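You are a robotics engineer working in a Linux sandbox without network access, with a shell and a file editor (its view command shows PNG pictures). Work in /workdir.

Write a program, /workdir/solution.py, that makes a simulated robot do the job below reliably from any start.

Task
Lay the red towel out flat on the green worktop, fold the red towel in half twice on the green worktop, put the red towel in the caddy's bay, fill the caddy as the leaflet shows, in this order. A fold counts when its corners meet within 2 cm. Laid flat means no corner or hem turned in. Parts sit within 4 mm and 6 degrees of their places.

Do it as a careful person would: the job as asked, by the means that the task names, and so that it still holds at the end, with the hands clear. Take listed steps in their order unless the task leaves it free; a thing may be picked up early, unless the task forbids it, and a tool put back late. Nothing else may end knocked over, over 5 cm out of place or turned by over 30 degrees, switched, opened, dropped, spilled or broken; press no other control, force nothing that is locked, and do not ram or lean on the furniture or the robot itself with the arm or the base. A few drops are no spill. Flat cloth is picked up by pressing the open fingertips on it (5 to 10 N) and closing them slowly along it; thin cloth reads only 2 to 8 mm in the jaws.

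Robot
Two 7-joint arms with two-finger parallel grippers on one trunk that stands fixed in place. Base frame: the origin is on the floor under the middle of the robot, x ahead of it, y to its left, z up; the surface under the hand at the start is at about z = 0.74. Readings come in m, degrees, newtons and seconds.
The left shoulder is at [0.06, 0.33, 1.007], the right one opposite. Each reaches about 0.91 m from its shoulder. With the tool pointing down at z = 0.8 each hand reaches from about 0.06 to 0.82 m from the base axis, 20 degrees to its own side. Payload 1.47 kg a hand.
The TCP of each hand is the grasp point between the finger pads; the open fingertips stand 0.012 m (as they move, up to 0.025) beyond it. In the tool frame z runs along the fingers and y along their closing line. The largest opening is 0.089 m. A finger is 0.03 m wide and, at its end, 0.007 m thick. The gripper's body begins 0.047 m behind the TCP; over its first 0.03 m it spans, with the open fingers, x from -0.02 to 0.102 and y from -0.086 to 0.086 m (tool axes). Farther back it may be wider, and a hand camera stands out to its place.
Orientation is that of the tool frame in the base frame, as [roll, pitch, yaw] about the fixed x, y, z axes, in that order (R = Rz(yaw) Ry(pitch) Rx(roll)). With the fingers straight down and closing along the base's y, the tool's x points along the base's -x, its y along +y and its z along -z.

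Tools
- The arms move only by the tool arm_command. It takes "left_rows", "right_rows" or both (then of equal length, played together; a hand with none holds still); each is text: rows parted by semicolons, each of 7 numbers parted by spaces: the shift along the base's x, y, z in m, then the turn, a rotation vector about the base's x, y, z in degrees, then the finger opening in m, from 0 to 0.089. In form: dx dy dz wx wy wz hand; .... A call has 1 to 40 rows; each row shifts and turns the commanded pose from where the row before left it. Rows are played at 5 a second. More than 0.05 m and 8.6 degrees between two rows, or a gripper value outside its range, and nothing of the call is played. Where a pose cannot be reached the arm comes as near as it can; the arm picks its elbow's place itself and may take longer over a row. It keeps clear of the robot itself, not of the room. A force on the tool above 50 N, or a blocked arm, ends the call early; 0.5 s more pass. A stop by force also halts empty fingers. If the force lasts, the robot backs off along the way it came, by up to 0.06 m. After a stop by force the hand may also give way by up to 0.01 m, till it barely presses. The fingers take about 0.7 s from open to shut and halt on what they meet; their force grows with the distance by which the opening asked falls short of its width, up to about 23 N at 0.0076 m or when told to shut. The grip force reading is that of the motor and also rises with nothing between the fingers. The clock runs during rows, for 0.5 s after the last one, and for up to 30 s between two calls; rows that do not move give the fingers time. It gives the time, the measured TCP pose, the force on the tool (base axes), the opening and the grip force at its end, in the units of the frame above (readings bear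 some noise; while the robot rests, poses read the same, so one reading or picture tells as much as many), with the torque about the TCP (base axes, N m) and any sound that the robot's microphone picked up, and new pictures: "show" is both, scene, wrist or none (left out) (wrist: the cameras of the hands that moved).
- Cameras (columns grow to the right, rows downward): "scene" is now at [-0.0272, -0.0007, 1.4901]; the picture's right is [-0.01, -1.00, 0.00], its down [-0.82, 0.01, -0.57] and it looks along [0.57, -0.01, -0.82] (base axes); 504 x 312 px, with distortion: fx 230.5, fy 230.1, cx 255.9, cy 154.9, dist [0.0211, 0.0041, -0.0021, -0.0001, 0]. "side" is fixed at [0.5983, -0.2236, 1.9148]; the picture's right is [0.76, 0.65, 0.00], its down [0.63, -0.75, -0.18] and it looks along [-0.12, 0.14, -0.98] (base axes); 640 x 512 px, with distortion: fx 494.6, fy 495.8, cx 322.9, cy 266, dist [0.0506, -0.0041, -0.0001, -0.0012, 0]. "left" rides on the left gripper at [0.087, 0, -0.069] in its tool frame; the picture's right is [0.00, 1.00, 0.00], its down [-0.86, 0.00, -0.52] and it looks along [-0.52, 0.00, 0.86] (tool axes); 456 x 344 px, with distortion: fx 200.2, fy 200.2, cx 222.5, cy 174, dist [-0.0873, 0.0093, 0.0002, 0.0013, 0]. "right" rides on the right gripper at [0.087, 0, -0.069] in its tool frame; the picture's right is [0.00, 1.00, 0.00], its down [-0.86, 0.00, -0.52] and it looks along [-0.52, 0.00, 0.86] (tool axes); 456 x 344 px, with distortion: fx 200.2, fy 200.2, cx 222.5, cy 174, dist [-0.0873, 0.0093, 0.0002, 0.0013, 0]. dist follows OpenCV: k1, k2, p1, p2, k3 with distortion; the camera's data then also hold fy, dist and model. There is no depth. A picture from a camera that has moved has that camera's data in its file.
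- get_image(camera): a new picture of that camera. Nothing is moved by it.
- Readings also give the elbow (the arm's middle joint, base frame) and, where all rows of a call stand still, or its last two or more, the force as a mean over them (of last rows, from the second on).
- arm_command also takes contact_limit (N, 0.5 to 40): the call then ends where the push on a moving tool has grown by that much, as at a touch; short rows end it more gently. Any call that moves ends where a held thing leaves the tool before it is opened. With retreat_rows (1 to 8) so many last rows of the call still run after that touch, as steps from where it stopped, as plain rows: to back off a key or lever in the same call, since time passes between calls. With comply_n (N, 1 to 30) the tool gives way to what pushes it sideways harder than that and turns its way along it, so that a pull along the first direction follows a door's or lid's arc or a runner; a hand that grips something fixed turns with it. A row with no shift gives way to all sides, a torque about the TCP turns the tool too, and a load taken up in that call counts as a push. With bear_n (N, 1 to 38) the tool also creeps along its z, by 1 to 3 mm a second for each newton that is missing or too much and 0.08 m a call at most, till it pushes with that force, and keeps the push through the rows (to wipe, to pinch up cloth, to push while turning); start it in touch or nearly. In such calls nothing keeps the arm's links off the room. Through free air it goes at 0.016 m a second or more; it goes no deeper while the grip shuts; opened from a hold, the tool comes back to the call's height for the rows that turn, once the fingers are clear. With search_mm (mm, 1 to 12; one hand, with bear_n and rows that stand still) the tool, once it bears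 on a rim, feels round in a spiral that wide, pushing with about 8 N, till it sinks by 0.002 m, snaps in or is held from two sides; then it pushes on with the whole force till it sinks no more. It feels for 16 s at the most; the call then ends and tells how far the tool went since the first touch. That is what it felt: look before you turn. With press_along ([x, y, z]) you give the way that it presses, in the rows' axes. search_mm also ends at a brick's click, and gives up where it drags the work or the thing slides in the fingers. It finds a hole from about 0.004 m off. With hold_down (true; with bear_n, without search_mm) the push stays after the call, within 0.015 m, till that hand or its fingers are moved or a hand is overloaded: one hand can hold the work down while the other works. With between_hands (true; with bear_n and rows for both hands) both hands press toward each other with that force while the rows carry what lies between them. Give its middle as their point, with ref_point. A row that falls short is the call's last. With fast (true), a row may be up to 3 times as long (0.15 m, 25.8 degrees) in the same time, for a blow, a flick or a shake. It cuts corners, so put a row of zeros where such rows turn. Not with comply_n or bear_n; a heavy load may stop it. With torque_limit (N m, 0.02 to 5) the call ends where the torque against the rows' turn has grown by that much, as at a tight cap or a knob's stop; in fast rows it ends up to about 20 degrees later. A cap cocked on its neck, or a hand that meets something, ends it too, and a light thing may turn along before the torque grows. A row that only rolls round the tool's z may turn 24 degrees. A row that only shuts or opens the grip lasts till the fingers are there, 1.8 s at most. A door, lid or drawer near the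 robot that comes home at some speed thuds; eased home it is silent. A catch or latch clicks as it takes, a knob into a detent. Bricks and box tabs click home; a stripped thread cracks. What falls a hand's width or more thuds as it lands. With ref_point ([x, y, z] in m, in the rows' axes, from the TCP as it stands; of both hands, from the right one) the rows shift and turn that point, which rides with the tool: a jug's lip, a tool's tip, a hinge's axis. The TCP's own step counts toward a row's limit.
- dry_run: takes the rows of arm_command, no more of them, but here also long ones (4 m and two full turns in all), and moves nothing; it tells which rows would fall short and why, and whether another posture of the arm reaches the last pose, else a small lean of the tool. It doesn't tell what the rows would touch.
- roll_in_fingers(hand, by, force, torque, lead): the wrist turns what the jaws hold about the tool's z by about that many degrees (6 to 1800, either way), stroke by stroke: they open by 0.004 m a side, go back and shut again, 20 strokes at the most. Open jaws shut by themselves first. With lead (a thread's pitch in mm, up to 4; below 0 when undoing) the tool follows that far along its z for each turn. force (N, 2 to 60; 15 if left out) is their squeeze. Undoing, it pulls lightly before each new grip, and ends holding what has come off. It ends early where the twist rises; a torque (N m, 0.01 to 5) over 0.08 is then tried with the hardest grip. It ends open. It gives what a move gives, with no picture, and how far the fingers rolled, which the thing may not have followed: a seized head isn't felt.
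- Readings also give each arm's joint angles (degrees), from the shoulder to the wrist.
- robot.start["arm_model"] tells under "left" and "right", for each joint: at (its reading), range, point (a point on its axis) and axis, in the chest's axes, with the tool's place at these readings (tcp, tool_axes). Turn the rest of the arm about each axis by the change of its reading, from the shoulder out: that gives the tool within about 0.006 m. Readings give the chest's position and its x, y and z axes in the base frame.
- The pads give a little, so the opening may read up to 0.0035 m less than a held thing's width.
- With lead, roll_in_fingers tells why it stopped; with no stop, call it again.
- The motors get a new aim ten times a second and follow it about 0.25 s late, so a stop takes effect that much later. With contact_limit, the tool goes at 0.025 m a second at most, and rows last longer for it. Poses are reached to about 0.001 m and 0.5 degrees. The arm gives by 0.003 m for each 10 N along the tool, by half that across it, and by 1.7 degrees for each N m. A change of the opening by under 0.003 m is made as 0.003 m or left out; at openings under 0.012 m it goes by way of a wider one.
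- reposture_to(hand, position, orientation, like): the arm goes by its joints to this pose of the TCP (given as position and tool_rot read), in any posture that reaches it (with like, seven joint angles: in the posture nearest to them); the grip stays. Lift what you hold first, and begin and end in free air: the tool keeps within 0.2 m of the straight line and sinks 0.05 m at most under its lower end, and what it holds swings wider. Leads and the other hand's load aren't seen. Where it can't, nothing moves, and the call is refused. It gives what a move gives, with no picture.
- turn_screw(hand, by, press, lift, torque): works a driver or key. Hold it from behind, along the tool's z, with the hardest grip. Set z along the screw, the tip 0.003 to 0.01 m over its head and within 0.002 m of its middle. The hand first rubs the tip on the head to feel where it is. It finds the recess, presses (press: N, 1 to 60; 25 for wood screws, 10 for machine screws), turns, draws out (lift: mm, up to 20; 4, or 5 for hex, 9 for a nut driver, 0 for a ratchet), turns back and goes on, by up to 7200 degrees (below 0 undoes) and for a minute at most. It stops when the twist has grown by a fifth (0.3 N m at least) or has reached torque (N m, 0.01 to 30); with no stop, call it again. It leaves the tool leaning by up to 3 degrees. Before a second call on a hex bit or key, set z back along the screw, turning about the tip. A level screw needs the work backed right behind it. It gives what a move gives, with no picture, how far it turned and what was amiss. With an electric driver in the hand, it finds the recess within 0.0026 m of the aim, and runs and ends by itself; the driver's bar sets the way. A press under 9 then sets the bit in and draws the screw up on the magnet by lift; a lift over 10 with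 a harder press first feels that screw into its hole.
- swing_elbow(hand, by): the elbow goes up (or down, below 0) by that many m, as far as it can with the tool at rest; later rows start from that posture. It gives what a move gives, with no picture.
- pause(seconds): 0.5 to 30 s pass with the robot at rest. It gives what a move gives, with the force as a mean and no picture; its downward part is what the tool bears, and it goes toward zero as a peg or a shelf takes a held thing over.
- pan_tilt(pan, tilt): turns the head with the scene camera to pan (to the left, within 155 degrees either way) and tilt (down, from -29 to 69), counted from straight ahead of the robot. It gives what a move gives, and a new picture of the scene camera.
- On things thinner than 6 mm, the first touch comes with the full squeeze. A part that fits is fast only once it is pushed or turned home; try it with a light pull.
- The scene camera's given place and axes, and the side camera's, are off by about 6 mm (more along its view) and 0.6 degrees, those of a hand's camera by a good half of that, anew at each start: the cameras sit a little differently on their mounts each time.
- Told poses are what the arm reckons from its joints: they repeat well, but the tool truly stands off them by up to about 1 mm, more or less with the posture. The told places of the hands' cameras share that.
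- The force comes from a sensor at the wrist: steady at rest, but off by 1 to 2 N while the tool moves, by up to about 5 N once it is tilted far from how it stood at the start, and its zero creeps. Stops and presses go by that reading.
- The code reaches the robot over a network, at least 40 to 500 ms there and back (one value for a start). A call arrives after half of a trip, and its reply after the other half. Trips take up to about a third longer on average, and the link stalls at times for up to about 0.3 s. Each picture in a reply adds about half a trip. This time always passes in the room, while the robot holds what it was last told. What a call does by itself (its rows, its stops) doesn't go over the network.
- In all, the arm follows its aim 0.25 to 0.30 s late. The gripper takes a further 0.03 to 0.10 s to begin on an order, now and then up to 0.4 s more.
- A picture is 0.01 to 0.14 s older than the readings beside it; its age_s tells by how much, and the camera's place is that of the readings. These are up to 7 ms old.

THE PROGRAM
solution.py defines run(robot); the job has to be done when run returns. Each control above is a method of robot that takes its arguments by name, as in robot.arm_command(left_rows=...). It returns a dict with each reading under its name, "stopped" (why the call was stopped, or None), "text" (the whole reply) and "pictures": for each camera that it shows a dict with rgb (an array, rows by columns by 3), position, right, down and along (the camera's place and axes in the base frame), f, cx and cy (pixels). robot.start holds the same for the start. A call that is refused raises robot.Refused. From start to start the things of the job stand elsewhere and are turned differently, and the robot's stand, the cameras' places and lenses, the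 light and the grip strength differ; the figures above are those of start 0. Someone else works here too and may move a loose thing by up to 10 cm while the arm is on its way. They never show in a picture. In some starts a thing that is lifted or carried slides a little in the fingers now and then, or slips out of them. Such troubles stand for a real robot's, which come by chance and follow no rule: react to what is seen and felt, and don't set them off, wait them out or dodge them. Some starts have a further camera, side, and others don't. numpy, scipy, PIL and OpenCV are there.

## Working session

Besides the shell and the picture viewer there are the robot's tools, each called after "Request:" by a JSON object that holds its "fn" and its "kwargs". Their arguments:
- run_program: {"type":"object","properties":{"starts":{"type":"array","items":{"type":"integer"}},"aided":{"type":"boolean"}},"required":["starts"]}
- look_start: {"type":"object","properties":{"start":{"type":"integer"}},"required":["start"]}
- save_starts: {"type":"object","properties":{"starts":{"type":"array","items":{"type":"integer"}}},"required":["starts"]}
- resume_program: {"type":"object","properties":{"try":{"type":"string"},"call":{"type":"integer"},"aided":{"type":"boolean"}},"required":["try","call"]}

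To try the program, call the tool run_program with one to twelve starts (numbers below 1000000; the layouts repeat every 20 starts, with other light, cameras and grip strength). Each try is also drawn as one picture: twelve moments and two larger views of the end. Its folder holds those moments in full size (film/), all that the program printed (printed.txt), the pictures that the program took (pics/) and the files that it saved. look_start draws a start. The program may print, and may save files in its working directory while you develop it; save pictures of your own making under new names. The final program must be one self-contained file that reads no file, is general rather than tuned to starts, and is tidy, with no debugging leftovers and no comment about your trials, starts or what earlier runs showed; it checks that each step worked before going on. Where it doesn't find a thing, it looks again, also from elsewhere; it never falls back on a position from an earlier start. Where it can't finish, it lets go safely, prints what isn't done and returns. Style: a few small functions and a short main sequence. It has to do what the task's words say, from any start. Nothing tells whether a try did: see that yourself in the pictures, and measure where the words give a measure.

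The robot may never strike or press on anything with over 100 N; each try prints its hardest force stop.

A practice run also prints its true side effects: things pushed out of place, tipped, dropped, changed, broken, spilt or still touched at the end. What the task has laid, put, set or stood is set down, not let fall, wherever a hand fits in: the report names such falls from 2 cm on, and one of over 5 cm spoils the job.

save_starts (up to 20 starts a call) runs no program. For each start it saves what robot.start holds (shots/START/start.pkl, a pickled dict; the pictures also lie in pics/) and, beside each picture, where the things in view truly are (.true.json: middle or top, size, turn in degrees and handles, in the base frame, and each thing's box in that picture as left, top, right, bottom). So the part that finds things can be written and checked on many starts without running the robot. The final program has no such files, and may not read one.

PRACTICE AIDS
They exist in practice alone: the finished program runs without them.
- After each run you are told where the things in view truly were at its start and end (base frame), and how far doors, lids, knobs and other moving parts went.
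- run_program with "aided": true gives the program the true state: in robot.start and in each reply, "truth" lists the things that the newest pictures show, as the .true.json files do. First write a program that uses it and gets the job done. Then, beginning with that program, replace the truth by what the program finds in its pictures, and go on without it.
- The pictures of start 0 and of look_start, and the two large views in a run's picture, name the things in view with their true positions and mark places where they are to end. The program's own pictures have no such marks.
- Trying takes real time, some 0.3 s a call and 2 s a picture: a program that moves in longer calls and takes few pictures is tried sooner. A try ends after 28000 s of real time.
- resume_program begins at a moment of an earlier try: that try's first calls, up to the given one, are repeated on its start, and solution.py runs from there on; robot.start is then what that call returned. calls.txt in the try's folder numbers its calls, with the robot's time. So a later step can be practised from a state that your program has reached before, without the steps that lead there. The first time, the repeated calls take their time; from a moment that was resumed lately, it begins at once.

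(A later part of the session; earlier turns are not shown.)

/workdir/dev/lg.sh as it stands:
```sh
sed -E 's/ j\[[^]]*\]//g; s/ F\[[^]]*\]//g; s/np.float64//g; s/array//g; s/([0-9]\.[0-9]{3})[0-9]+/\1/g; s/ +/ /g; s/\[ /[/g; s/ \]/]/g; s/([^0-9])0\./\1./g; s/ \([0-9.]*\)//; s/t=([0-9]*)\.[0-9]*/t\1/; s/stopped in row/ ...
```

```bash
cd /workdir && cat src/g_towel.py
```

```text
# ---------------------------------------------------------------- pinching cloth

TOUCH = TABLE + 0.029
SIDE = {LEFT: 1, RIGHT: -1}


def work_corner(scene):
    """The near right corner of the place where the towel is worked on."""
    return np.array([max(scene.room.front + 0.03, 0.27), free_from(scene) + 0.035])


def stand_aside(arms, scene):
    """Take the right hand, low down, out from under the left arm and out of its view."""
    travel(arms, RIGHT, pose((max(scene.room.front + 0.1, 0.35), free_from(scene) - 0.12), 0.87, 0, OPEN), 0.87)


def slide_fingers(arms, shifts, openings, force):
    """Go through openings with the fingertips pressed on the cloth, while each hand drifts by its shift."""
    shares = np.diff([openings[0]] + openings) / (openings[-1] - openings[0])
    sway = {hand: 0.0006 * unit(arms.at(hand)[3]) for hand in shifts}
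    arms.play({hand: [[*(shift * share + sway[hand] * (-1) ** n), 0, 0, 0, 0, opening]
                      for n, (opening, share) in enumerate(zip(openings, shares))] for hand, shift in shifts.items()}, bear_n=force)


def pinch(arms, grips, shifts, force=7):
    """Set the open fingertips on the cloth and close them along it."""
    arms.move({hand: [changed(grip, (0, 0, 0.025)), grip] for hand, grip in grips.items()})
    wide = next(iter(grips.values()))[6]
    slide_fingers(arms, shifts, [wide, *np.arange(wide, 0.0125, -0.007), 0, 0], force)


def smooth_out(arms, shifts, wide):
    """Open the fingers on the cloth so that they wipe the pinched ridge flat, and lift them off."""
    slide_fingers(arms, shifts, [0, 0, 0.013, *np.linspace(0.02, wide, int(wide / 0.009) + 1)], 3.5)
    arms.move({hand: [changed(arms.at(hand), (0, 0, 0.06))] for hand in shifts}, step=0.03)


def drag(arms, strokes):
    """Press the shut fingertips on the cloth at each hand's first pose and draw it along to the second."""
    for hand, (start, _) in strokes.items():
        travel(arms, hand, changed(start, z=0.82), 0.86)
    arms.move({hand: [start] for hand, (start, _) in strokes.items()})
    arms.move({hand: [start, start, end] for hand, (start, end) in strokes.items()}, 0.012, bear_n=5)
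    arms.move({hand: [changed(arms.at(hand), (0, 0, 0.06))] for hand in strokes}, 0.03)


def has_cloth(arms, hand):
    return arms.opening[hand] == 0 and arms.width(hand) > 0.0013


def holding(hand, xy, z, heading, lean=0):
    """The pose whose shut fingertips are over this place; on the worktop they stay level with each other."""
    p = in_reach(hand, pose(xy, z, heading, 0, lean * unit(heading)), heading if z < TOUCH + 0.01 else None)
    return changed(p, -0.02 * attitude(p).apply(UP)[:2])


def fingertips(p):
    return (p[:3] + 0.02 * attitude(p).apply(UP))[:2]


def carry(arms, paths, step=0.035, rest=0):
    if arms.move(paths, step, rest) or not all(has_cloth(arms, hand) for hand in paths):
        raise Failed("the towel slipped")


def look_at_towel(arms, scene, hand, spot, height):
    """The towel's outline, from over this spot or else from higher up over the whole free worktop."""
    for xy, up in ((spot, height), (work_corner(scene) + [0.15, 0.25], 0.55), (work_corner(scene) + [0.15, -0.1], 0.55)):
        try:
            return Cloth(look_from(arms, hand, xy, up), scene)
        except Failed as failure:
            missing = failure
    raise missing


def survey_towel(arms, scene):
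    stand_aside(arms, scene)
    return look_at_towel(arms, scene, LEFT, work_corner(scene) + [0.18, 0.25], 0.5)


def let_towel_go(arms, scene):
    """Lower whatever the hands still hold onto the free worktop, and open them."""
    aloft = [hand for hand in SIDE if has_cloth(arms, hand) and arms.at(hand)[2] > TOUCH + 0.03]
    if aloft:
        middle = np.mean([arms.at(hand)[:2] for hand in aloft], axis=0)
        corner = work_corner(scene)
        shift = np.array([corner[0] + 0.15, max(middle[1], corner[1] + 0.06)]) - middle
        arms.move({hand: [holding(hand, arms.at(hand)[:2] + shift, z, arms.at(hand)[3]) for z in (arms.at(hand)[2], TOUCH + 0.02)]
                   for hand in aloft}, 0.03)
    arms.move({hand: [changed(arms.at(hand), opening=0.055)] for hand in SIDE}, rest=2)
    arms.move({hand: [changed(arms.at(hand), (0, 0, up))] for hand, up in ((LEFT, 0.1), (RIGHT, 0.05))})


# ---------------------------------------------------------------- laying the towel flat

INSET, CORNER_OPENING = 0.036, 0.05


def corner_grip(hand, tip):
    """The pose that pinches a ridge along a corner's diagonal; both cameras face to the left."""
    xy = tip.xy + unit(tip.inward) * INSET
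    return changed(holding(hand, xy, TOUCH, turnable(hand, xy, tip.inward + (180 if hand == LEFT else 0))), opening=CORNER_OPENING)


def can_pinch(scene, hand, tip):
    grip = corner_grip(hand, tip)
    return length(grip[4:6]) < 35 and reachable(hand, grip) and clearance(scene, grip) > 0.005 and grip[0] > scene.room.front + 0.02


def flaw(tip):
    """How unlike a flat corner of the towel a tip of the outline is."""
    return abs(tip.angle - 92) / 50 + 100 * tip.bent + 30 * tip.blunt


def best_tip(scene, hand, cloth, cost):
    """The tip that costs least of those that the hand can pinch, or else a place on the rim."""
    rim = [Tip(xy, bearing(cloth.middle - xy), 180, 0.02, 0.01) for xy in cloth.edge[cloth.visible][::30]]
    for tip in sorted(cloth.tips(), key=cost) + sorted(rim, key=cost):
        if can_pinch(scene, hand, tip):
            return tip
    raise Failed("the towel lies out of reach")


def take_corners(arms, tips):
    """Pinch a tip with each hand."""
    grips = {hand: corner_grip(hand, tip) for hand, tip in tips.items()}
    for hand, grip in grips.items():
        log('corner', hand, tips[hand])  #DEV
        travel(arms, hand, changed(grip, z=0.83), 0.86)
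    pinch(arms, grips, dict.fromkeys(grips, np.zeros(2)))
    if not all(has_cloth(arms, hand) for hand in grips):
        raise Failed("a corner of the towel was missed")


def put_down_corners(arms, hands):
    """Set the held corners down and wipe them outward."""
    arms.move({hand: [changed(arms.at(hand), z=TOUCH)] for hand in hands}, 0.008)
    smooth_out(arms, {hand: 0.022 * SIDE[hand] * unit(arms.at(hand)[3]) for hand in hands}, CORNER_OPENING)


def draw_tip(arms, tip, goal, heading):
    """Draw the towel along the worktop by one tip, with the left hand."""
    start = tip.xy + 0.028 * unit(tip.inward)
    log('draw', tip)  #DEV
    drag(arms, {LEFT: (holding(LEFT, start, TOUCH, turnable(LEFT, start, tip.inward)), holding(LEFT, goal, TOUCH, heading))})


def bare_diagonal(arms, scene, cloth):
    """Draw the heap open, to and fro if need be, till two opposite corners lie bare; gives them by hand."""
    right, left = work_corner(scene) + [0.1, 0.04], (work_corner(scene)[0] + 0.22, scene.room.left - 0.11)
    for attempt in range(3):
        if attempt:
            draw_tip(arms, tips[LEFT], left, -100)
            cloth = survey_towel(arms, scene)
        diagonal = cloth.long_axis() + 34 if cloth.is_open() else 30
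        lead = best_tip(scene, LEFT, cloth, lambda tip: flaw(tip) + abs(wrap(bearing(cloth.middle - tip.xy) - diagonal)) / 15)
        draw_tip(arms, lead, right, 70)
        cloth = survey_towel(arms, scene)
        tips = {LEFT: best_tip(scene, LEFT, cloth, lambda tip: flaw(tip) - 10 * length(tip.xy - right)),
                RIGHT: best_tip(scene, RIGHT, cloth, lambda tip: flaw(tip) + 20 * length(tip.xy - right))}
        log('span', round(length(tips[LEFT].xy - tips[RIGHT].xy), 3), [round(flaw(t), 2) for t in tips.values()])  #DEV
        if max(map(flaw, tips.values())) < 0.9 and length(tips[LEFT].xy - tips[RIGHT].xy) > 0.34:
            break
    return tips


def take_neighbour(arms, scene):
    """Let go with the right hand and take the corner that shares a long edge with the left hand's."""
    put_down_corners(arms, [RIGHT])
    held = arms.at(LEFT)[:2]
    cloth = look_at_towel(arms, scene, RIGHT, held - [0.17, 0.35], 0.36)
    log('neighbour')  #DEV
    tip = best_tip(scene, RIGHT, cloth, lambda tip: flaw(tip) + 10 * abs(length(tip.xy - held) - 0.42))
    if abs(length(tip.xy - held) - 0.4) > 0.07:
        raise Failed("no long edge of the towel showed")
    take_corners(arms, {RIGHT: tip})


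def stretch(arms, widest):
    """Lift the held corners a little and draw them apart till the cloth is taut; gives the span between the hands."""
    def span():
        return length(fingertips(arms.at(LEFT)) - fingertips(arms.at(RIGHT)))

    carry(arms, {hand: [changed(arms.at(hand), z=0.83)] for hand in SIDE}, 0.03)
    apart = unit(bearing(arms.at(LEFT) - arms.at(RIGHT))) * max(widest - span(), 0) / 2
    taut = arms.move({hand: [changed(arms.at(hand), side * apart)] for hand, side in SIDE.items()}, 0.003, contact_limit=3)
    log('stretch', span(), taut)  #DEV
    return span() - 0.006 * taut


def lay(arms, scene, widest, slant, way):
    """Hang the towel taut between the hands, then draw it out on the worktop away from the robot (way 1) or toward it (-1).

    The slant is the angle between the held corners' diagonals and the line between the hands.
    """
    def through(*legs):
        return {hand: [holding(hand, (start + way * ahead, middle + side * span / 2), z, 90 - side * way * slant) for ahead, z in legs]
                for hand, side in SIDE.items()}

    front, middle = scene.room.front, work_corner(scene)[1] + TOWEL_LENGTH / 2
    start = max(front - 0.03, 0.25) if way > 0 else max(front + 0.075, 0.3) + 0.35
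    span = stretch(arms, widest)
    carry(arms, through((0, 1.07)), 0.04, 2)
    log('lay', way, span)  #DEV
    carry(arms, through((0, 1.045), (0.13, 0.985), (0.335, 0.795), (0.35, TOUCH + 0.004)), 0.03)


def spread(arms, scene, heap):
    """Lay the towel down by a diagonal, which brings a long edge to light, and then by that edge."""
    take_corners(arms, bare_diagonal(arms, scene, heap))
    lay(arms, scene, 0.48, 0, 1)
    take_neighbour(arms, scene)
    lay(arms, scene, 0.375, 45, -1)
    put_down_corners(arms, SIDE)


def slide(arms, scene, cloth, way):
    """Draw the open towel away from its place and back by the side that leads, which rolls out what is tucked under."""
    def strokes(side, start, end):
        """One hand on the middle of a short side, or both on a long one."""
        middle = side.mean(0) - 0.025 * unit(bearing(end - start))
        hands = {hand: (0, 0.13 * left) for hand, left in SIDE.items()} if way == 0 else {LEFT if end[1] > start[1] else RIGHT: (0, 0)}
        return {hand: [in_reach(hand, pose(middle + offset + shift, TOUCH, -90 if way and hand == LEFT else 90, 0)) for shift in (start, end)]
                for hand, offset in hands.items()}

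    trailing, leading = cloth.sides(way)[0]
    for distance in np.arange(0.18, 0.04, -0.01):
        out = strokes(leading, np.zeros(2), distance * unit(way))
        if all(length(end[4:6]) < 25 and clearance(scene, end) > 0.02 for _, end in out.values()):
            break
    log('slide', way, distance)  #DEV
    drag(arms, out)
    park(arms, LEFT)
    drag(arms, strokes(trailing, distance * unit(way), (work_corner(scene) - cloth.edge.min(0)) * unit(way)))


def lay_flat(arms, scene):
    """Spread the towel out and slide it till no corner or hem is turned in; gives its outline."""
    cloth = survey_towel(arms, scene)
    for _ in range(4):
        try:
            spread(arms, scene, cloth)
        except Failed as failure:
            log('FAILED', failure)  #DEV
            let_towel_go(arms, scene)
        for way in (90, 0, 90, None):
            cloth = survey_towel(arms, scene)
            log('laid', round(cloth.area / 0.135, 2), round(cloth.long_axis()))  #DEV
            if not cloth.is_open() or abs(cloth.long_axis() - 90) > 20:
                break
            if cloth.is_flat():
                return cloth
            if way is not None:
                slide(arms, scene, cloth, way)
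    raise Failed("the towel did not come to lie flat")


# ---------------------------------------------------------------- folding

def on_line(middle, z, heading, span, pitch=0):
    """The poses of both hands on the ends of a line, cameras facing apart and fingers pitched to the line's right."""
    poses = {}
    for hand, side in SIDE.items():
        end = middle + side * unit(heading) * span / 2
        p = holding(hand, end, z, turnable(hand, end, heading + 90 - side * 90))
        if pitch:
            p = in_reach(hand, changed(p, -0.02 * np.sin(np.radians(pitch)) * unit(heading - 90), lean=p[4:6] + pitch * unit(heading - 90)), heading - 90)
        poses[hand] = p
    return poses


def pinch_line(arms, ends, opening):
    """Pinch a ridge along the line from the right hand's end to the left hand's."""
    grips = on_line(ends.mean(0), TOUCH + 0.002, bearing(ends[1] - ends[0]), length(ends[1] - ends[0]))
    grips = {hand: changed(grip, opening=opening) for hand, grip in grips.items()}
    for hand, z in ((LEFT, 0.92), (RIGHT, 0.83)):
        travel(arms, hand, changed(grips[hand], z=z), 0.86)
    for aside in (0, 0.005, -0.005):
        pinch(arms, {hand: changed(grip, aside * unit(grip[3] + 90)) for hand, grip in grips.items()}, dict.fromkeys(grips, np.zeros(2)))
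        grips = {hand: grip for hand, grip in grips.items() if not 0.0013 < arms.width(hand) < (0.0095 if opening > 0.06 else 0.02)}
        if not grips:
            return
        smooth_out(arms, dict.fromkeys(grips, np.zeros(2)), opening)
    raise Failed("the fold line could not be pinched")


def fold(arms, ends, opening, hang_at, heading, half, variant=0):
    """Lift the towel by the line that halves it, so that the halves hang together, and draw them out on the worktop."""
    pinch_line(arms, ends, opening)
    span, way = length(ends[1] - ends[0]), unit(heading + 90)
    path = [((0, half + 0.006, 0), (0.015, half - 0.015, 0), (half + 0.02, 0.021, 0), (half + 0.055, 0.003, 0)),
            ((0, half + 0.006, 0), (0.015, half - 0.015, 0), (half + 0.035, 0.035, 0), (half + 0.04, 0.008, 0)),
            ((0, half + 0.006, 0), (0.015, half - 0.015, 10), (half + 0.02, 0.03, 45), (half + 0.055, 0.01, 45))][variant]
    legs = [on_line(ends.mean(0), 0.83, bearing(ends[1] - ends[0]), span)]
    legs += [on_line(hang_at + way * ahead, TOUCH + up, heading, span, pitch) for ahead, up, pitch in path]
    carry(arms, {hand: [leg[hand] for leg in legs[:2]] for hand in SIDE}, 0.03, 3)
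    SNAP(arms)  #DEV
    carry(arms, {hand: [leg[hand] for leg in legs[2:4]] for hand in SIDE}, 0.025)
    SNAP(arms)  #DEV
    carry(arms, {hand: [leg[hand] for leg in legs[4:]] for hand in SIDE}, 0.025)
    SNAP(arms)  #DEV
    wide = 0.6 * opening if variant < 2 else 0.03
    arms.move({hand: [changed(legs[-1][hand], way * wide / 2 * (variant < 2), opening=wide)] for hand in SIDE}, 0.006, 1 + 2 * (variant == 2))
    SNAP(arms)  #DEV
    out = (*way * 0.01, 0.07) if variant < 2 else (*way * 0.045, 0.04)
    arms.move({hand: [changed(arms.at(hand), out, lean=0.45 * arms.at(hand)[4:6]), changed(arms.at(hand), out, z=z, lean=(0, 0))] for hand, z in ((LEFT, 0.92), (RIGHT, 0.85))}, 0.025)


def fold_twice(arms, scene, flat, variant):
    """Fold the flat towel across its length and then across its width; gives the outline of the stack."""
    corner = work_corner(scene)
    fold(arms, flat.halving_line(0, (0.016, 0.016), 0), 0.05, corner + [0.19, -0.01], 5, TOWEL_LENGTH / 2)
    stand_aside(arms, scene)
    doubled = look_at_towel(arms, scene, LEFT, corner + [0.18, 0.17], 0.45)
    log('doubled'); arms.trace = 1  #DEV
    hang_at = (min(scene.room.front + 0.43, 0.68), corner[1] + 0.15)
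    fold(arms, doubled.halving_line(90, (0.022, 0.016), 0), 0.075, hang_at, 90, TOWEL_WIDTH / 2, variant)
    park(arms, LEFT)
    return look_at_towel(arms, scene, RIGHT, hang_at - np.array([0.14, 0]), 0.3)


# ---------------------------------------------------------------- stowing

def stow(arms, scene, stack):
    """Take the stack by the end with its corners and draw it into the bay, in over the caddy's rim."""
    heading, local = stack.frame(0)
    corner = stack.middle + turned([np.percentile(local[:, 0], 90), np.percentile(local[:, 1], 8)], heading)
    grip = pose(corner + turned([-0.018 - 0.044, 0.02], heading), TOUCH + 0.005, heading - 90, 0.088)
    travel(arms, RIGHT, changed(grip, z=0.84), 0.86)
    pinch(arms, {RIGHT: grip}, {RIGHT: 0.044 * unit(heading)}, 10)
    SNAP(arms)  #DEV
    way = -45 + wrap(scene.caddy[2] + 90 + 45, 180)
    here = arms.at(RIGHT)

    def over_bay(ahead, z, lean):
        return in_reach(RIGHT, pose(on_caddy(scene.caddy, BAY) + turned([ahead, 0.035], way), z, way, 0, lean * unit(way)), way)

    lifted = [in_reach(RIGHT, changed(here, ahead * unit(here[3]), z=z, lean=lean * unit(here[3])), here[3])
              for ahead, z, lean in ((0, 0.82, 0), (0.05, 1.0, 20))]
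    carry(arms, {RIGHT: lifted + [over_bay(-0.1, 1.03, 30)]}, 0.03, 2)
    SNAP(arms)  #DEV
    carry(arms, {RIGHT: [over_bay(-0.1, 0.95, 30), over_bay(-0.01, 0.85, 25), over_bay(0.06, 0.8, 20), over_bay(0.085, 0.783, 15)]}, 0.02)
    SNAP(arms)  #DEV
    smooth_out(arms, {RIGHT: -0.044 * unit(way + 90)}, 0.088)
```

```bash
cd /workdir && cat src/f_cloth.py; cat dev/x8.py; cat dev/pv.py
```

```text
# ---------------------------------------------------------------- seeing the towel

TOWEL_LENGTH, TOWEL_WIDTH, STRIPE_PITCH = 0.45, 0.30, 0.05
Tip = namedtuple("Tip", "xy inward angle blunt bent")


class Cloth:
    """The towel's outline on the worktop, as a view shows it, with a point each millimetre."""

    def __init__(self, view, scene):
        room = scene.room
        self.plan = plan = Plan(view, (room.front - 0.06, free_from(scene) - 0.2), (room.front + 0.57, room.left), TABLE + 0.002)
        off_caddy = (abs(turned(plan.xy - scene.caddy[:2], -scene.caddy[2])) > CADDY_HALF + 0.012).any(-1)
        off_leaflet = (plan.xy[..., 0] < room.leaflet_foot - 0.015) | (plan.xy[..., 1] > room.leaflet_left + 0.03)
        cover = np.exp(plan.light - worktop_nearby(plan, plan.light)) * (plan.red + 1.5 * plan.blue)
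        red = ((cover > 0.37) | (plan.red > 0.6)) & ndimage.binary_dilation(plan.red > 0.6, iterations=13)
        red &= off_caddy & off_leaflet & (plan.xy[..., 0] > room.front + 0.004)
        patches = blobs(ndimage.binary_opening(ndimage.binary_closing(red, iterations=2), iterations=2), 1500)
        if not patches:
            raise Failed("the towel was not found")
        self.mask = ndimage.binary_fill_holes(patches[0])
        self.middle, self.area = plan.xy[self.mask].mean(0), self.mask.sum() * plan.step ** 2
        cells = max(cv2.findContours(np.uint8(self.mask), cv2.RETR_EXTERNAL, cv2.CHAIN_APPROX_NONE)[0], key=len)[:, 0, ::-1]
        self.edge = evenly(ndimage.gaussian_filter1d(plan.low + cells * plan.step, 1.5, axis=0, mode="wrap"))
        self.visible = plan.sample(ndimage.binary_erosion(plan.seen, iterations=5) * 1.0, self.edge) > 0.5

    def tips(self):
        """The pointed places of the outline."""
        before, after = (np.roll(self.edge, k, axis=0) - self.edge for k in (25, -25))
        opening = (bearing(before.T) - bearing(after.T)) % 360
        sharpest = (opening == ndimage.minimum_filter1d(opening, 45, mode="wrap")) & (opening < 140)
        in_view = ndimage.minimum_filter1d(self.visible, 51, mode="wrap")
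        return [self.tip_at(index) for index in np.flatnonzero(sharpest & in_view)]

    def tip_at(self, index):
        sides = [self.edge.take(index + way * np.arange(8, 45), axis=0, mode="wrap") for way in (-1, 1)]
        middles = [side.mean(0) for side in sides]
        ways = [np.linalg.svd(side - m)[2][0] for side, m in zip(sides, middles)]
        ways = [way * np.sign(way @ (m - self.edge[index])) for way, m in zip(ways, middles)]
        bent = max(np.std((side - m) @ turned(way, 90)) for side, m, way in zip(sides, middles, ways))
        meeting = middles[0] + ways[0] * np.linalg.lstsq(np.array([ways[0], -ways[1]]).T, middles[1] - middles[0], rcond=None)[0][0]
        near = self.edge.take(index + np.arange(-20, 21), axis=0, mode="wrap")
        angle = (bearing(ways[0]) - bearing(ways[1])) % 360
        inward = bearing(ways[1]) + angle / 2
        return Tip(near[(near @ unit(inward)).argmin()], inward, angle, length(near - meeting).min(), bent)

    def frame(self, heading):
        """The bearing, near this one, of a side of the rectangle round the outline, and the outline along and across it."""
        heading += wrap(cv2.minAreaRect(np.float32(self.edge * 1000))[2] - heading, 90)
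        return heading, turned(self.edge - self.middle, -heading)

    def long_axis(self):
        """The bearing, from -45 to 135 degrees, of the outline's longer extent."""
        heading, local = self.frame(0)
        return heading + 90 * np.ptp(local, axis=0).argmax()

    def thread(self, heading):
        """A map of the distance along the weave in about this direction, read from the stripes that cross it."""
        plain = (self.plan.xy - self.middle) @ unit(heading)
        inner = ndimage.binary_erosion(self.mask, iterations=3) & self.plan.seen
        wave = np.where(inner, self.plan.red - self.plan.red[inner].mean(), 0) * np.exp(-2j * np.pi * plain / STRIPE_PITCH)
        wave = ndimage.gaussian_filter(wave, 22)
        return plain + np.angle(wave / wave[inner].mean()) * STRIPE_PITCH / (2 * np.pi)

    def sides(self, heading):
        """For the outline's two sides that face against and along a heading: their points and their places on the weave."""
        heading, local = self.frame(heading)
        low, high = local.min(0), local.max(0)
        between = (local[:, 1] > low[1] + 0.035) & (local[:, 1] < high[1] - 0.035)
        sides = [self.edge[between & (way * local[:, 0] > 0)] for way in (-1, 1)]
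        thread = self.thread(heading)
        return sides, [self.plan.sample(thread, side) for side in sides], thread

    def is_open(self):
        return self.visible.all() and self.area > 0.8 * TOWEL_LENGTH * TOWEL_WIDTH

    def is_flat(self):
        """Whether the outline follows a rectangle of the weave all round, and that has the towel's full size."""
        (_, xs, across), (_, ys, along) = self.sides(0), self.sides(90)
        low = np.array([np.percentile(places[0], 25) for places in (xs, ys)])
        high = np.array([np.percentile(places[1], 75) for places in (xs, ys)])
        full = outline((low + high) / 2 + box(*(high - low) / 2), 100)
        shown = np.stack([self.plan.sample(thread, self.edge) for thread in (across, along)], -1)
        log('flat', round(length(full[:, None] - shown).min(1).max() * 1000, 1), high - low)  #DEV
        return length(full[:, None] - shown).min(1).max() < 0.0075 and (high - low > [TOWEL_WIDTH - 0.017, TOWEL_LENGTH - 0.017]).all()

    def halving_line(self, heading, insets, bias):
        """The ends, so far inside the outline, of the thread in about this direction that halves the cloth."""
        _, ends, thread = self.sides(heading + 90)
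        half = np.mean([np.median(end) for end in ends]) + bias
        heading = self.frame(heading)[0]
        inside = [side + way * inset * unit(heading) for side, way, inset in zip(self.sides(heading)[0], (1, -1), insets)]
        return np.array([side[np.argsort(abs(self.plan.sample(thread, side) - half))[:15]].mean(0) for side in inside])


def evenly(loop):
    """A closed line with its points a millimetre apart."""
    loop = np.vstack([loop, loop[:1]])
    along = np.append(0, np.cumsum(length(np.diff(loop, axis=0))))
    return np.stack([np.interp(np.arange(0, along[-1], 0.001), along, values) for values in loop.T], -1)
import re
TRY,START=map(int,re.findall(r'(\d+)_start(\d+)',os.getcwd())[0])
def SNAP(arms):
    if not getattr(arms,'trace',0): return
    r=arms.robot.get_image(camera='scene'); arms.n+=1
    cv2.imwrite(f'h{arms.n:03d}.png',r['pictures']['scene']['rgb'][...,::-1])
    for t in r.get('truth') or []:
        if t['name']=='red towel': log(f'#{arms.n} snap',np.round(np.array(t['own_corners'])*1000).astype(int).tolist())
def run(robot):
    arms=Arms(robot)
    try:
        scene=get_ready(arms); log(scene)
        for h in REST: calibrate(arms,scene,h)
        c=lay_flat(arms,scene)
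        stack=fold_twice(arms,scene,c,{0:0,3:0,13:0,2:1,11:1,14:1}.get(START%20,2)); log('stack')
        stow(arms,scene,stack)
        look_from(arms,RIGHT,scene.caddy[:2],0.3); log('stowed')
    except Failed as e: print(e); log('FAILED',e); let_towel_go(arms,scene)
# pv.py run cols scale hx hy key[@n] starts : plan views of the look that precedes a log line starting with key
exec(open('dev/t12.py').read().split("if __name__=='__main__':\n    ims")[0])
run,cols,sc,hx,hy=int(sys.argv[1]),int(sys.argv[2]),float(sys.argv[3]),float(sys.argv[4]),float(sys.argv[5]); ims=[]
for spec in sys.argv[6:]:
    key,ss=spec.split(':'); key,_,nth=key.partition('@')
    for s in ss.split(','):
        scn=scene_of(run,s); hits=[]; last=None
        for l in open(f'runs/{run:03d}_start{s}/log.txt'):
            m=re.match(r'#(\d+) look',l)
            if m: last=int(m[1])
            if l.startswith(key) and last: hits.append((last,l))
        if key[0].isdigit(): hits=[(int(k),'') for k in key.split('+')]
        if nth: hits=[hits[int(n)] for n in nth.split('+') if -len(hits)<=int(n)<len(hits)]
        for c,l in hits:
            v=ld(run,s,c); cl=Cloth(v,scn); t=v.d['truth'].get('red towel',{})
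            mid=(cl.edge.min(0)+cl.edge.max(0))/2
            im=draw(cl,v,t.get('own_corners'),(hx,hy),sc,mid)
            cv2.putText(im,f'{s}:{c} '+re.sub(r'(\.\d{3})\d+',r'\1',l.strip())[:14],(3,14),0,0.45,(0,255,255),1); ims.append(im)
tile(ims,cols)
```

```bash
cd /workdir && cat dev/lg.sh; for s in 22 27 31 33 37 38; do echo "== $s"; grep -E '^(draw|span|neighbour|laid|flat|slide|FAILED|stretch|lay )' runs/029_start$s/log.txt | sed -E 's/(\.[0-9]{3})[0-9]+/\1/g; s/np.float64//g' | cut -c1-110 | head -24; done
```

```text
sed -E 's/ j\[[^]]*\]//g; s/ F\[[^]]*\]//g; s/np.float64//g; s/array//g; s/([0-9]\.[0-9]{3})[0-9]+/\1/g; s/ +/ /g; s/\[ /[/g; s/ \]/]/g; s/([^0-9])0\./\1./g; s/ \([0-9.]*\)//; s/t=([0-9]*)\.[0-9]*/t\1/; s/stopped in row/STOP/; s/Tip.xy=//; s/, /,/g' "$@" | cut -c1-${W:-150}
== 22
draw Tip(xy=array([0.49 , 0.322]), inward=(59.188), angle=(96.462), blunt=(0.002), bent=(0.002))
span 0.45 [(0.18), (0.29)]
stretch 0.479 False
lay 1 0.479
neighbour
stretch 0.376 True
FAILED the towel slipped
laid 0.26 77
draw Tip(xy=array([0.464, 0.062]), inward=(12.393), angle=(133.207), blunt=(0.001), bent=(0.002))
span 0.27 [(0.17), (1.6)]
draw Tip(xy=array([0.544, 0.249]), inward=(-104.691), angle=(91.384), blunt=(0.002), bent=(0.000))
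draw Tip(xy=array([0.451, 0.479]), inward=(-16.357), angle=(117.405), blunt=(0.005), bent=(0.000))
span 0.261 [(0.18), (0.86)]
draw Tip(xy=array([0.396, 0.246]), inward=(-74.731), angle=(89.062), blunt=(0.003), bent=(0.000))
draw Tip(xy=array([0.456, 0.559]), inward=(-44.007), angle=(108.308), blunt=(0.000), bent=(0.000))
span 0.297 [(0.68), (0.4)]
stretch 0.277 True
lay 1 0.271
neighbour
FAILED no long edge of the towel showed
laid 0.3 82
draw Tip(xy=array([0.54, 0.06]), inward=(45.317), angle=(90.025), blunt=(0.004), bent=(0.000))
span 0.283 [(0.93), (0.23)]
draw Tip(xy=array([0.668, 0.172]), inward=(186.085), angle=(132.942), blunt=(0.000), bent=(0.001))
== 27
draw Tip(xy=array([0.394, 0.346]), inward=(41.726), angle=(82.187), blunt=(0.000), bent=(0.001))
span 0.39 [(0.13), (0.36)]
stretch 0.383 True
lay 1 0.377
neighbour
stretch 0.388 False
lay -1 0.388
laid 0.51 92
draw Tip(xy=array([0.307, 0.062]), inward=(73.074), angle=(78.663), blunt=(0.004), bent=(0.001))
span 0.45 [(0.27), (1.63)]
draw Tip(xy=array([0.255, 0.474]), inward=(-36.513), angle=(88.026), blunt=(0.004), bent=(0.000))
draw Tip(xy=array([0.258, 0.26 ]), inward=(35.183), angle=(46.993), blunt=(0.017), bent=(0.001))
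span 0.463 [(0.52), (1.2)]
draw Tip(xy=array([0.319, 0.521]), inward=(-57.428), angle=(80.092), blunt=(0.006), bent=(0.000))
draw Tip(xy=array([0.276, 0.248]), inward=(32.041), angle=(55.895), blunt=(0.012), bent=(0.001))
span 0.467 [(0.6), (1.06)]
stretch 0.437 True
lay 1 0.431
neighbour
stretch 0.381 False
lay -1 0.381
laid 0.57 70
draw Tip(xy=array([0.281, 0.   ]), inward=(84.002), angle=(80.892), blunt=(0.007), bent=(0.001))
span 0.317 [(0.18), (0.27)]
== 31
draw Tip(xy=array([0.387, 0.425]), inward=(66.611), angle=(62.288), blunt=(0.010), bent=(0.000))
span 0.495 [(0.22), (0.56)]
stretch 0.480 False
lay 1 0.480
neighbour
stretch 0.355 True
lay -1 0.349
laid 0.86 91
flat 41.2 [0.295 0.439]
slide 90 0.18
laid 0.91 91
flat 39.3 [0.295 0.439]
slide 0 0.149
laid 0.93 92
flat 34.4 [0.296 0.44 ]
slide 90 0.18
laid 0.92 91
flat 36.8 [0.295 0.44 ]
draw Tip(xy=array([ 0.514, -0.001]), inward=(111.003), angle=(130.913), blunt=(0.000), bent=(0.000))
span 0.426 [(0.12), (1.71)]
draw Tip(xy=array([0.578, 0.391]), inward=(214.330), angle=(90.466), blunt=(0.002), bent=(0.000))
draw Tip(xy=array([0.383, 0.101]), inward=(64.893), angle=(86.843), blunt=(0.003), bent=(0.000))
span 0.519 [(0.2), (0.26)]
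stretch 0.479 False
== 33
draw Tip(xy=array([0.572, 0.243]), inward=(76.842), angle=(91.469), blunt=(0.003), bent=(0.001))
span 0.503 [(0.23), (0.26)]
stretch 0.479 False
lay 1 0.479
neighbour
stretch 0.358 True
lay -1 0.352
laid 0.87 90
flat 27.6 [0.296 0.438]
slide 90 0.18
laid 0.91 92
flat 21.8 [0.296 0.438]
slide 0 0.159
laid 0.59 90
draw Tip(xy=array([ 0.556, -0.031]), inward=(136.158), angle=(88.077), blunt=(0.004), bent=(0.000))
span 0.422 [(0.15), (0.27)]
stretch 0.371 True
FAILED the towel slipped
laid 0.24 48
draw Tip(xy=array([0.389, 0.217]), inward=(-4.621), angle=(105.258), blunt=(0.002), bent=(0.001))
span 0.341 [(1.0), (0.5)]
draw Tip(xy=array([0.538, 0.32 ]), inward=(221.226), angle=(125.591), blunt=(0.003), bent=(0.002))
draw Tip(xy=array([0.525, 0.233]), inward=(20.701), angle=(103.167), blunt=(0.003), bent=(0.000))
span 0.353 [(0.83), (0.14)]
== 37
draw Tip(xy=array([0.486, 0.332]), inward=(40.141), angle=(168.679), blunt=(0.006), bent=(0.002))
span 0.323 [(0.19), (0.14)]
draw Tip(xy=array([0.598, 0.178]), inward=(-131.820), angle=(93.775), blunt=(0.003), bent=(0.000))
draw Tip(xy=array([0.339, 0.209]), inward=(13.826), angle=(124.509), blunt=(0.001), bent=(0.000))
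span 0.465 [(0.12), (0.53)]
stretch 0.448 True
lay 1 0.442
neighbour
stretch 0.374 False
lay -1 0.374
laid 0.61 -40
draw Tip(xy=array([ 0.562, -0.078]), inward=(120.887), angle=(133.072), blunt=(0.001), bent=(0.000))
span 0.422 [(0.66), (0.74)]
stretch 0.460 True
lay 1 0.454
neighbour
stretch 0.333 True
lay -1 0.327
laid 0.37 116
draw Tip(xy=array([ 0.356, -0.034]), inward=(39.867), angle=(90.494), blunt=(0.003), bent=(0.000))
span 0.395 [(1.45), (0.34)]
draw Tip(xy=array([0.379, 0.336]), inward=(-86.120), angle=(50.329), blunt=(0.010), bent=(0.002))
draw Tip(xy=array([0.39 , 0.227]), inward=(16.738), angle=(93.953), blunt=(0.003), bent=(0.000))
span 0.256 [(1.58), (0.22)]
== 38
draw Tip(xy=array([0.446, 0.23 ]), inward=(52.894), angle=(72.630), blunt=(0.008), bent=(0.001))
span 0.448 [(0.16), (0.41)]
stretch 0.476 False
lay 1 0.476
neighbour
FAILED no long edge of the towel showed
laid 0.52 91
draw Tip(xy=array([0.438, 0.019]), inward=(29.863), angle=(136.589), blunt=(0.001), bent=(0.000))
span 0.435 [(0.36), (0.62)]
stretch 0.384 True
lay 1 0.378
neighbour
stretch 0.381 False
lay -1 0.381
laid 0.64 107
draw Tip(xy=array([ 0.306, -0.119]), inward=(58.515), angle=(93.174), blunt=(0.002), bent=(0.000))
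span 0.443 [(0.92), (0.21)]
draw Tip(xy=array([0.321, 0.324]), inward=(-75.524), angle=(60.285), blunt=(0.004), bent=(0.001))
FAILED the left hand did not get to its place
laid 0.62 111
draw Tip(xy=array([ 0.363, -0.117]), inward=(76.723), angle=(95.944), blunt=(0.002), bent=(0.000))
span 0.442 [(0.95), (0.15)]
draw Tip(xy=array([0.321, 0.324]), inward=(-75.127), angle=(58.867), blunt=(0.004), bent=(0.001))
draw Tip(xy=array([0.293, 0.12 ]), inward=(33.005), angle=(90.789), blunt=(0.003), bent=(0.000))
```

```bash
cd /workdir && python3 dev/pv.py 29 4 0.7 0.24 0.32 laid@0+1+2+3:22,27,31
```

```text
(no output)
```

View /workdir/view/a.png

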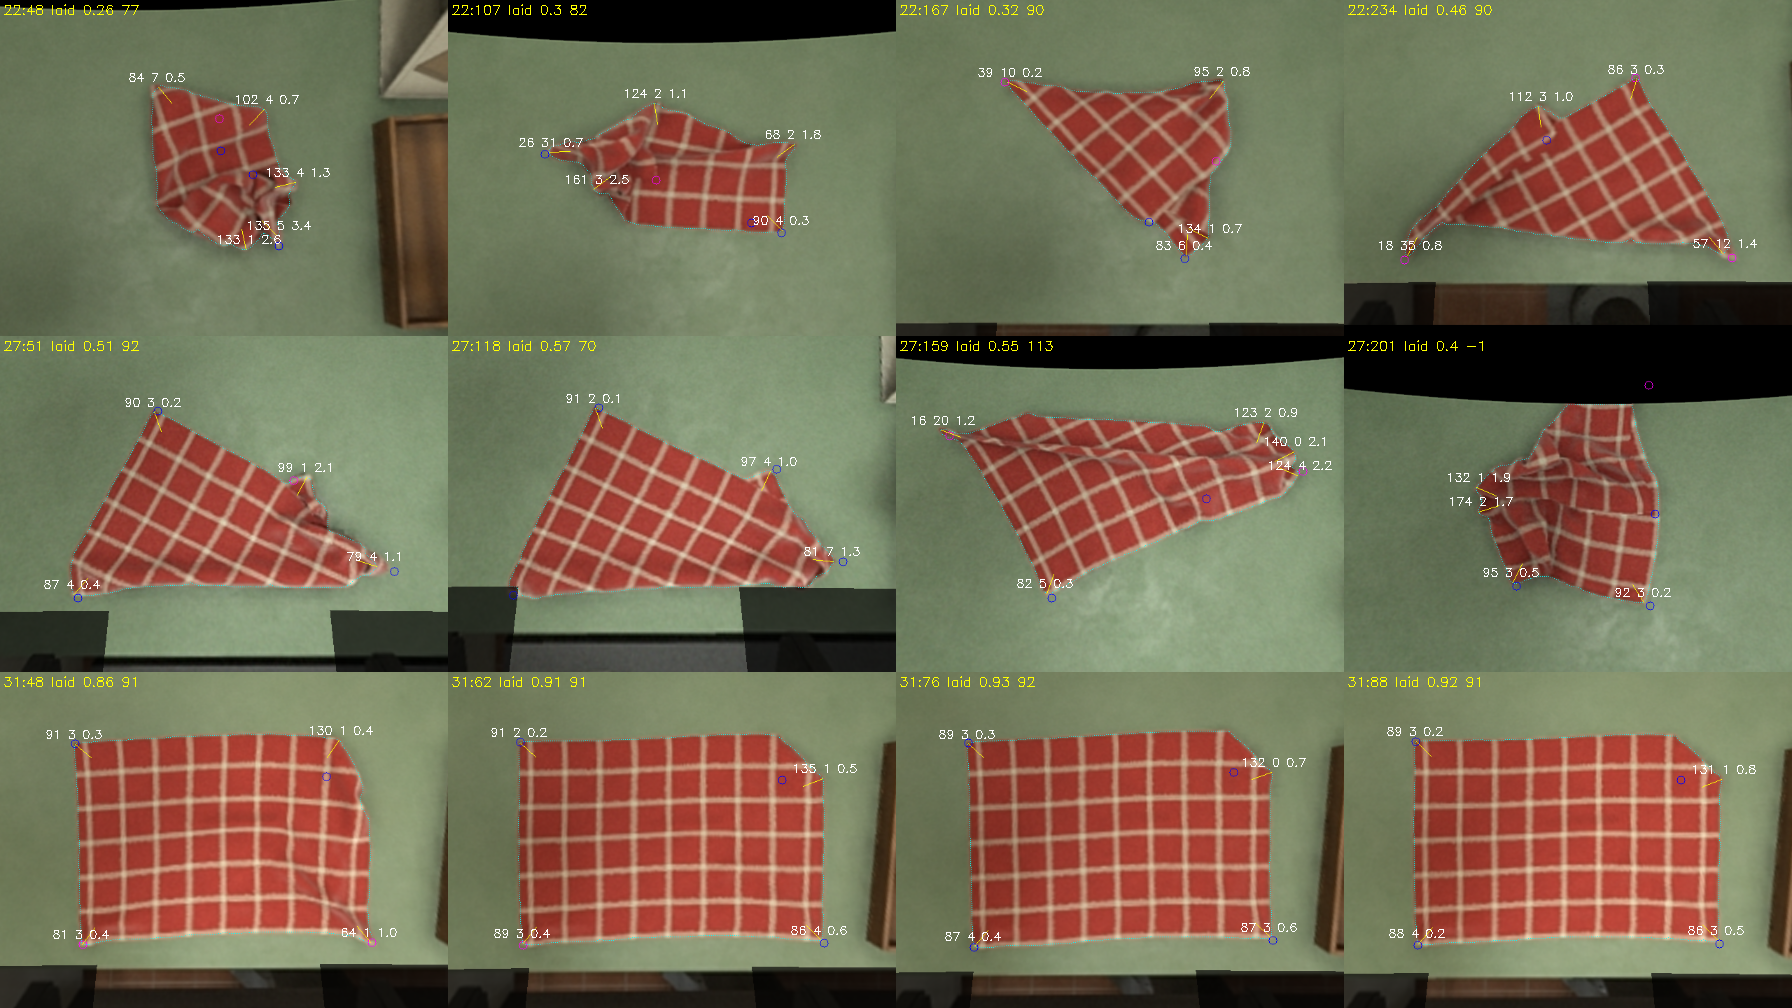

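```bash
cd /workdir && python3 dev/pv.py 29 4 0.7 0.24 0.32 draw@0:31 span@0:31 neighbour@0:31 laid@0:31 draw@0:33 span@0:33 neighbour@0:33 laid@0:33 draw@0:27 span@0:27 neighbour@0:27 laid@0:27 && cp view/a.png view/b.png && python3 dev/pv.py 29 4 0.7 0.24 0.32 draw@0:22 span@0:22 neighbour@0:22 laid@0:22 draw@0:37 span@1:37 neighbour@0:37 laid@0:37 draw@0:38 span@0:38 neighbour@0:38 laid@0:38
```

```text
(no output)
```

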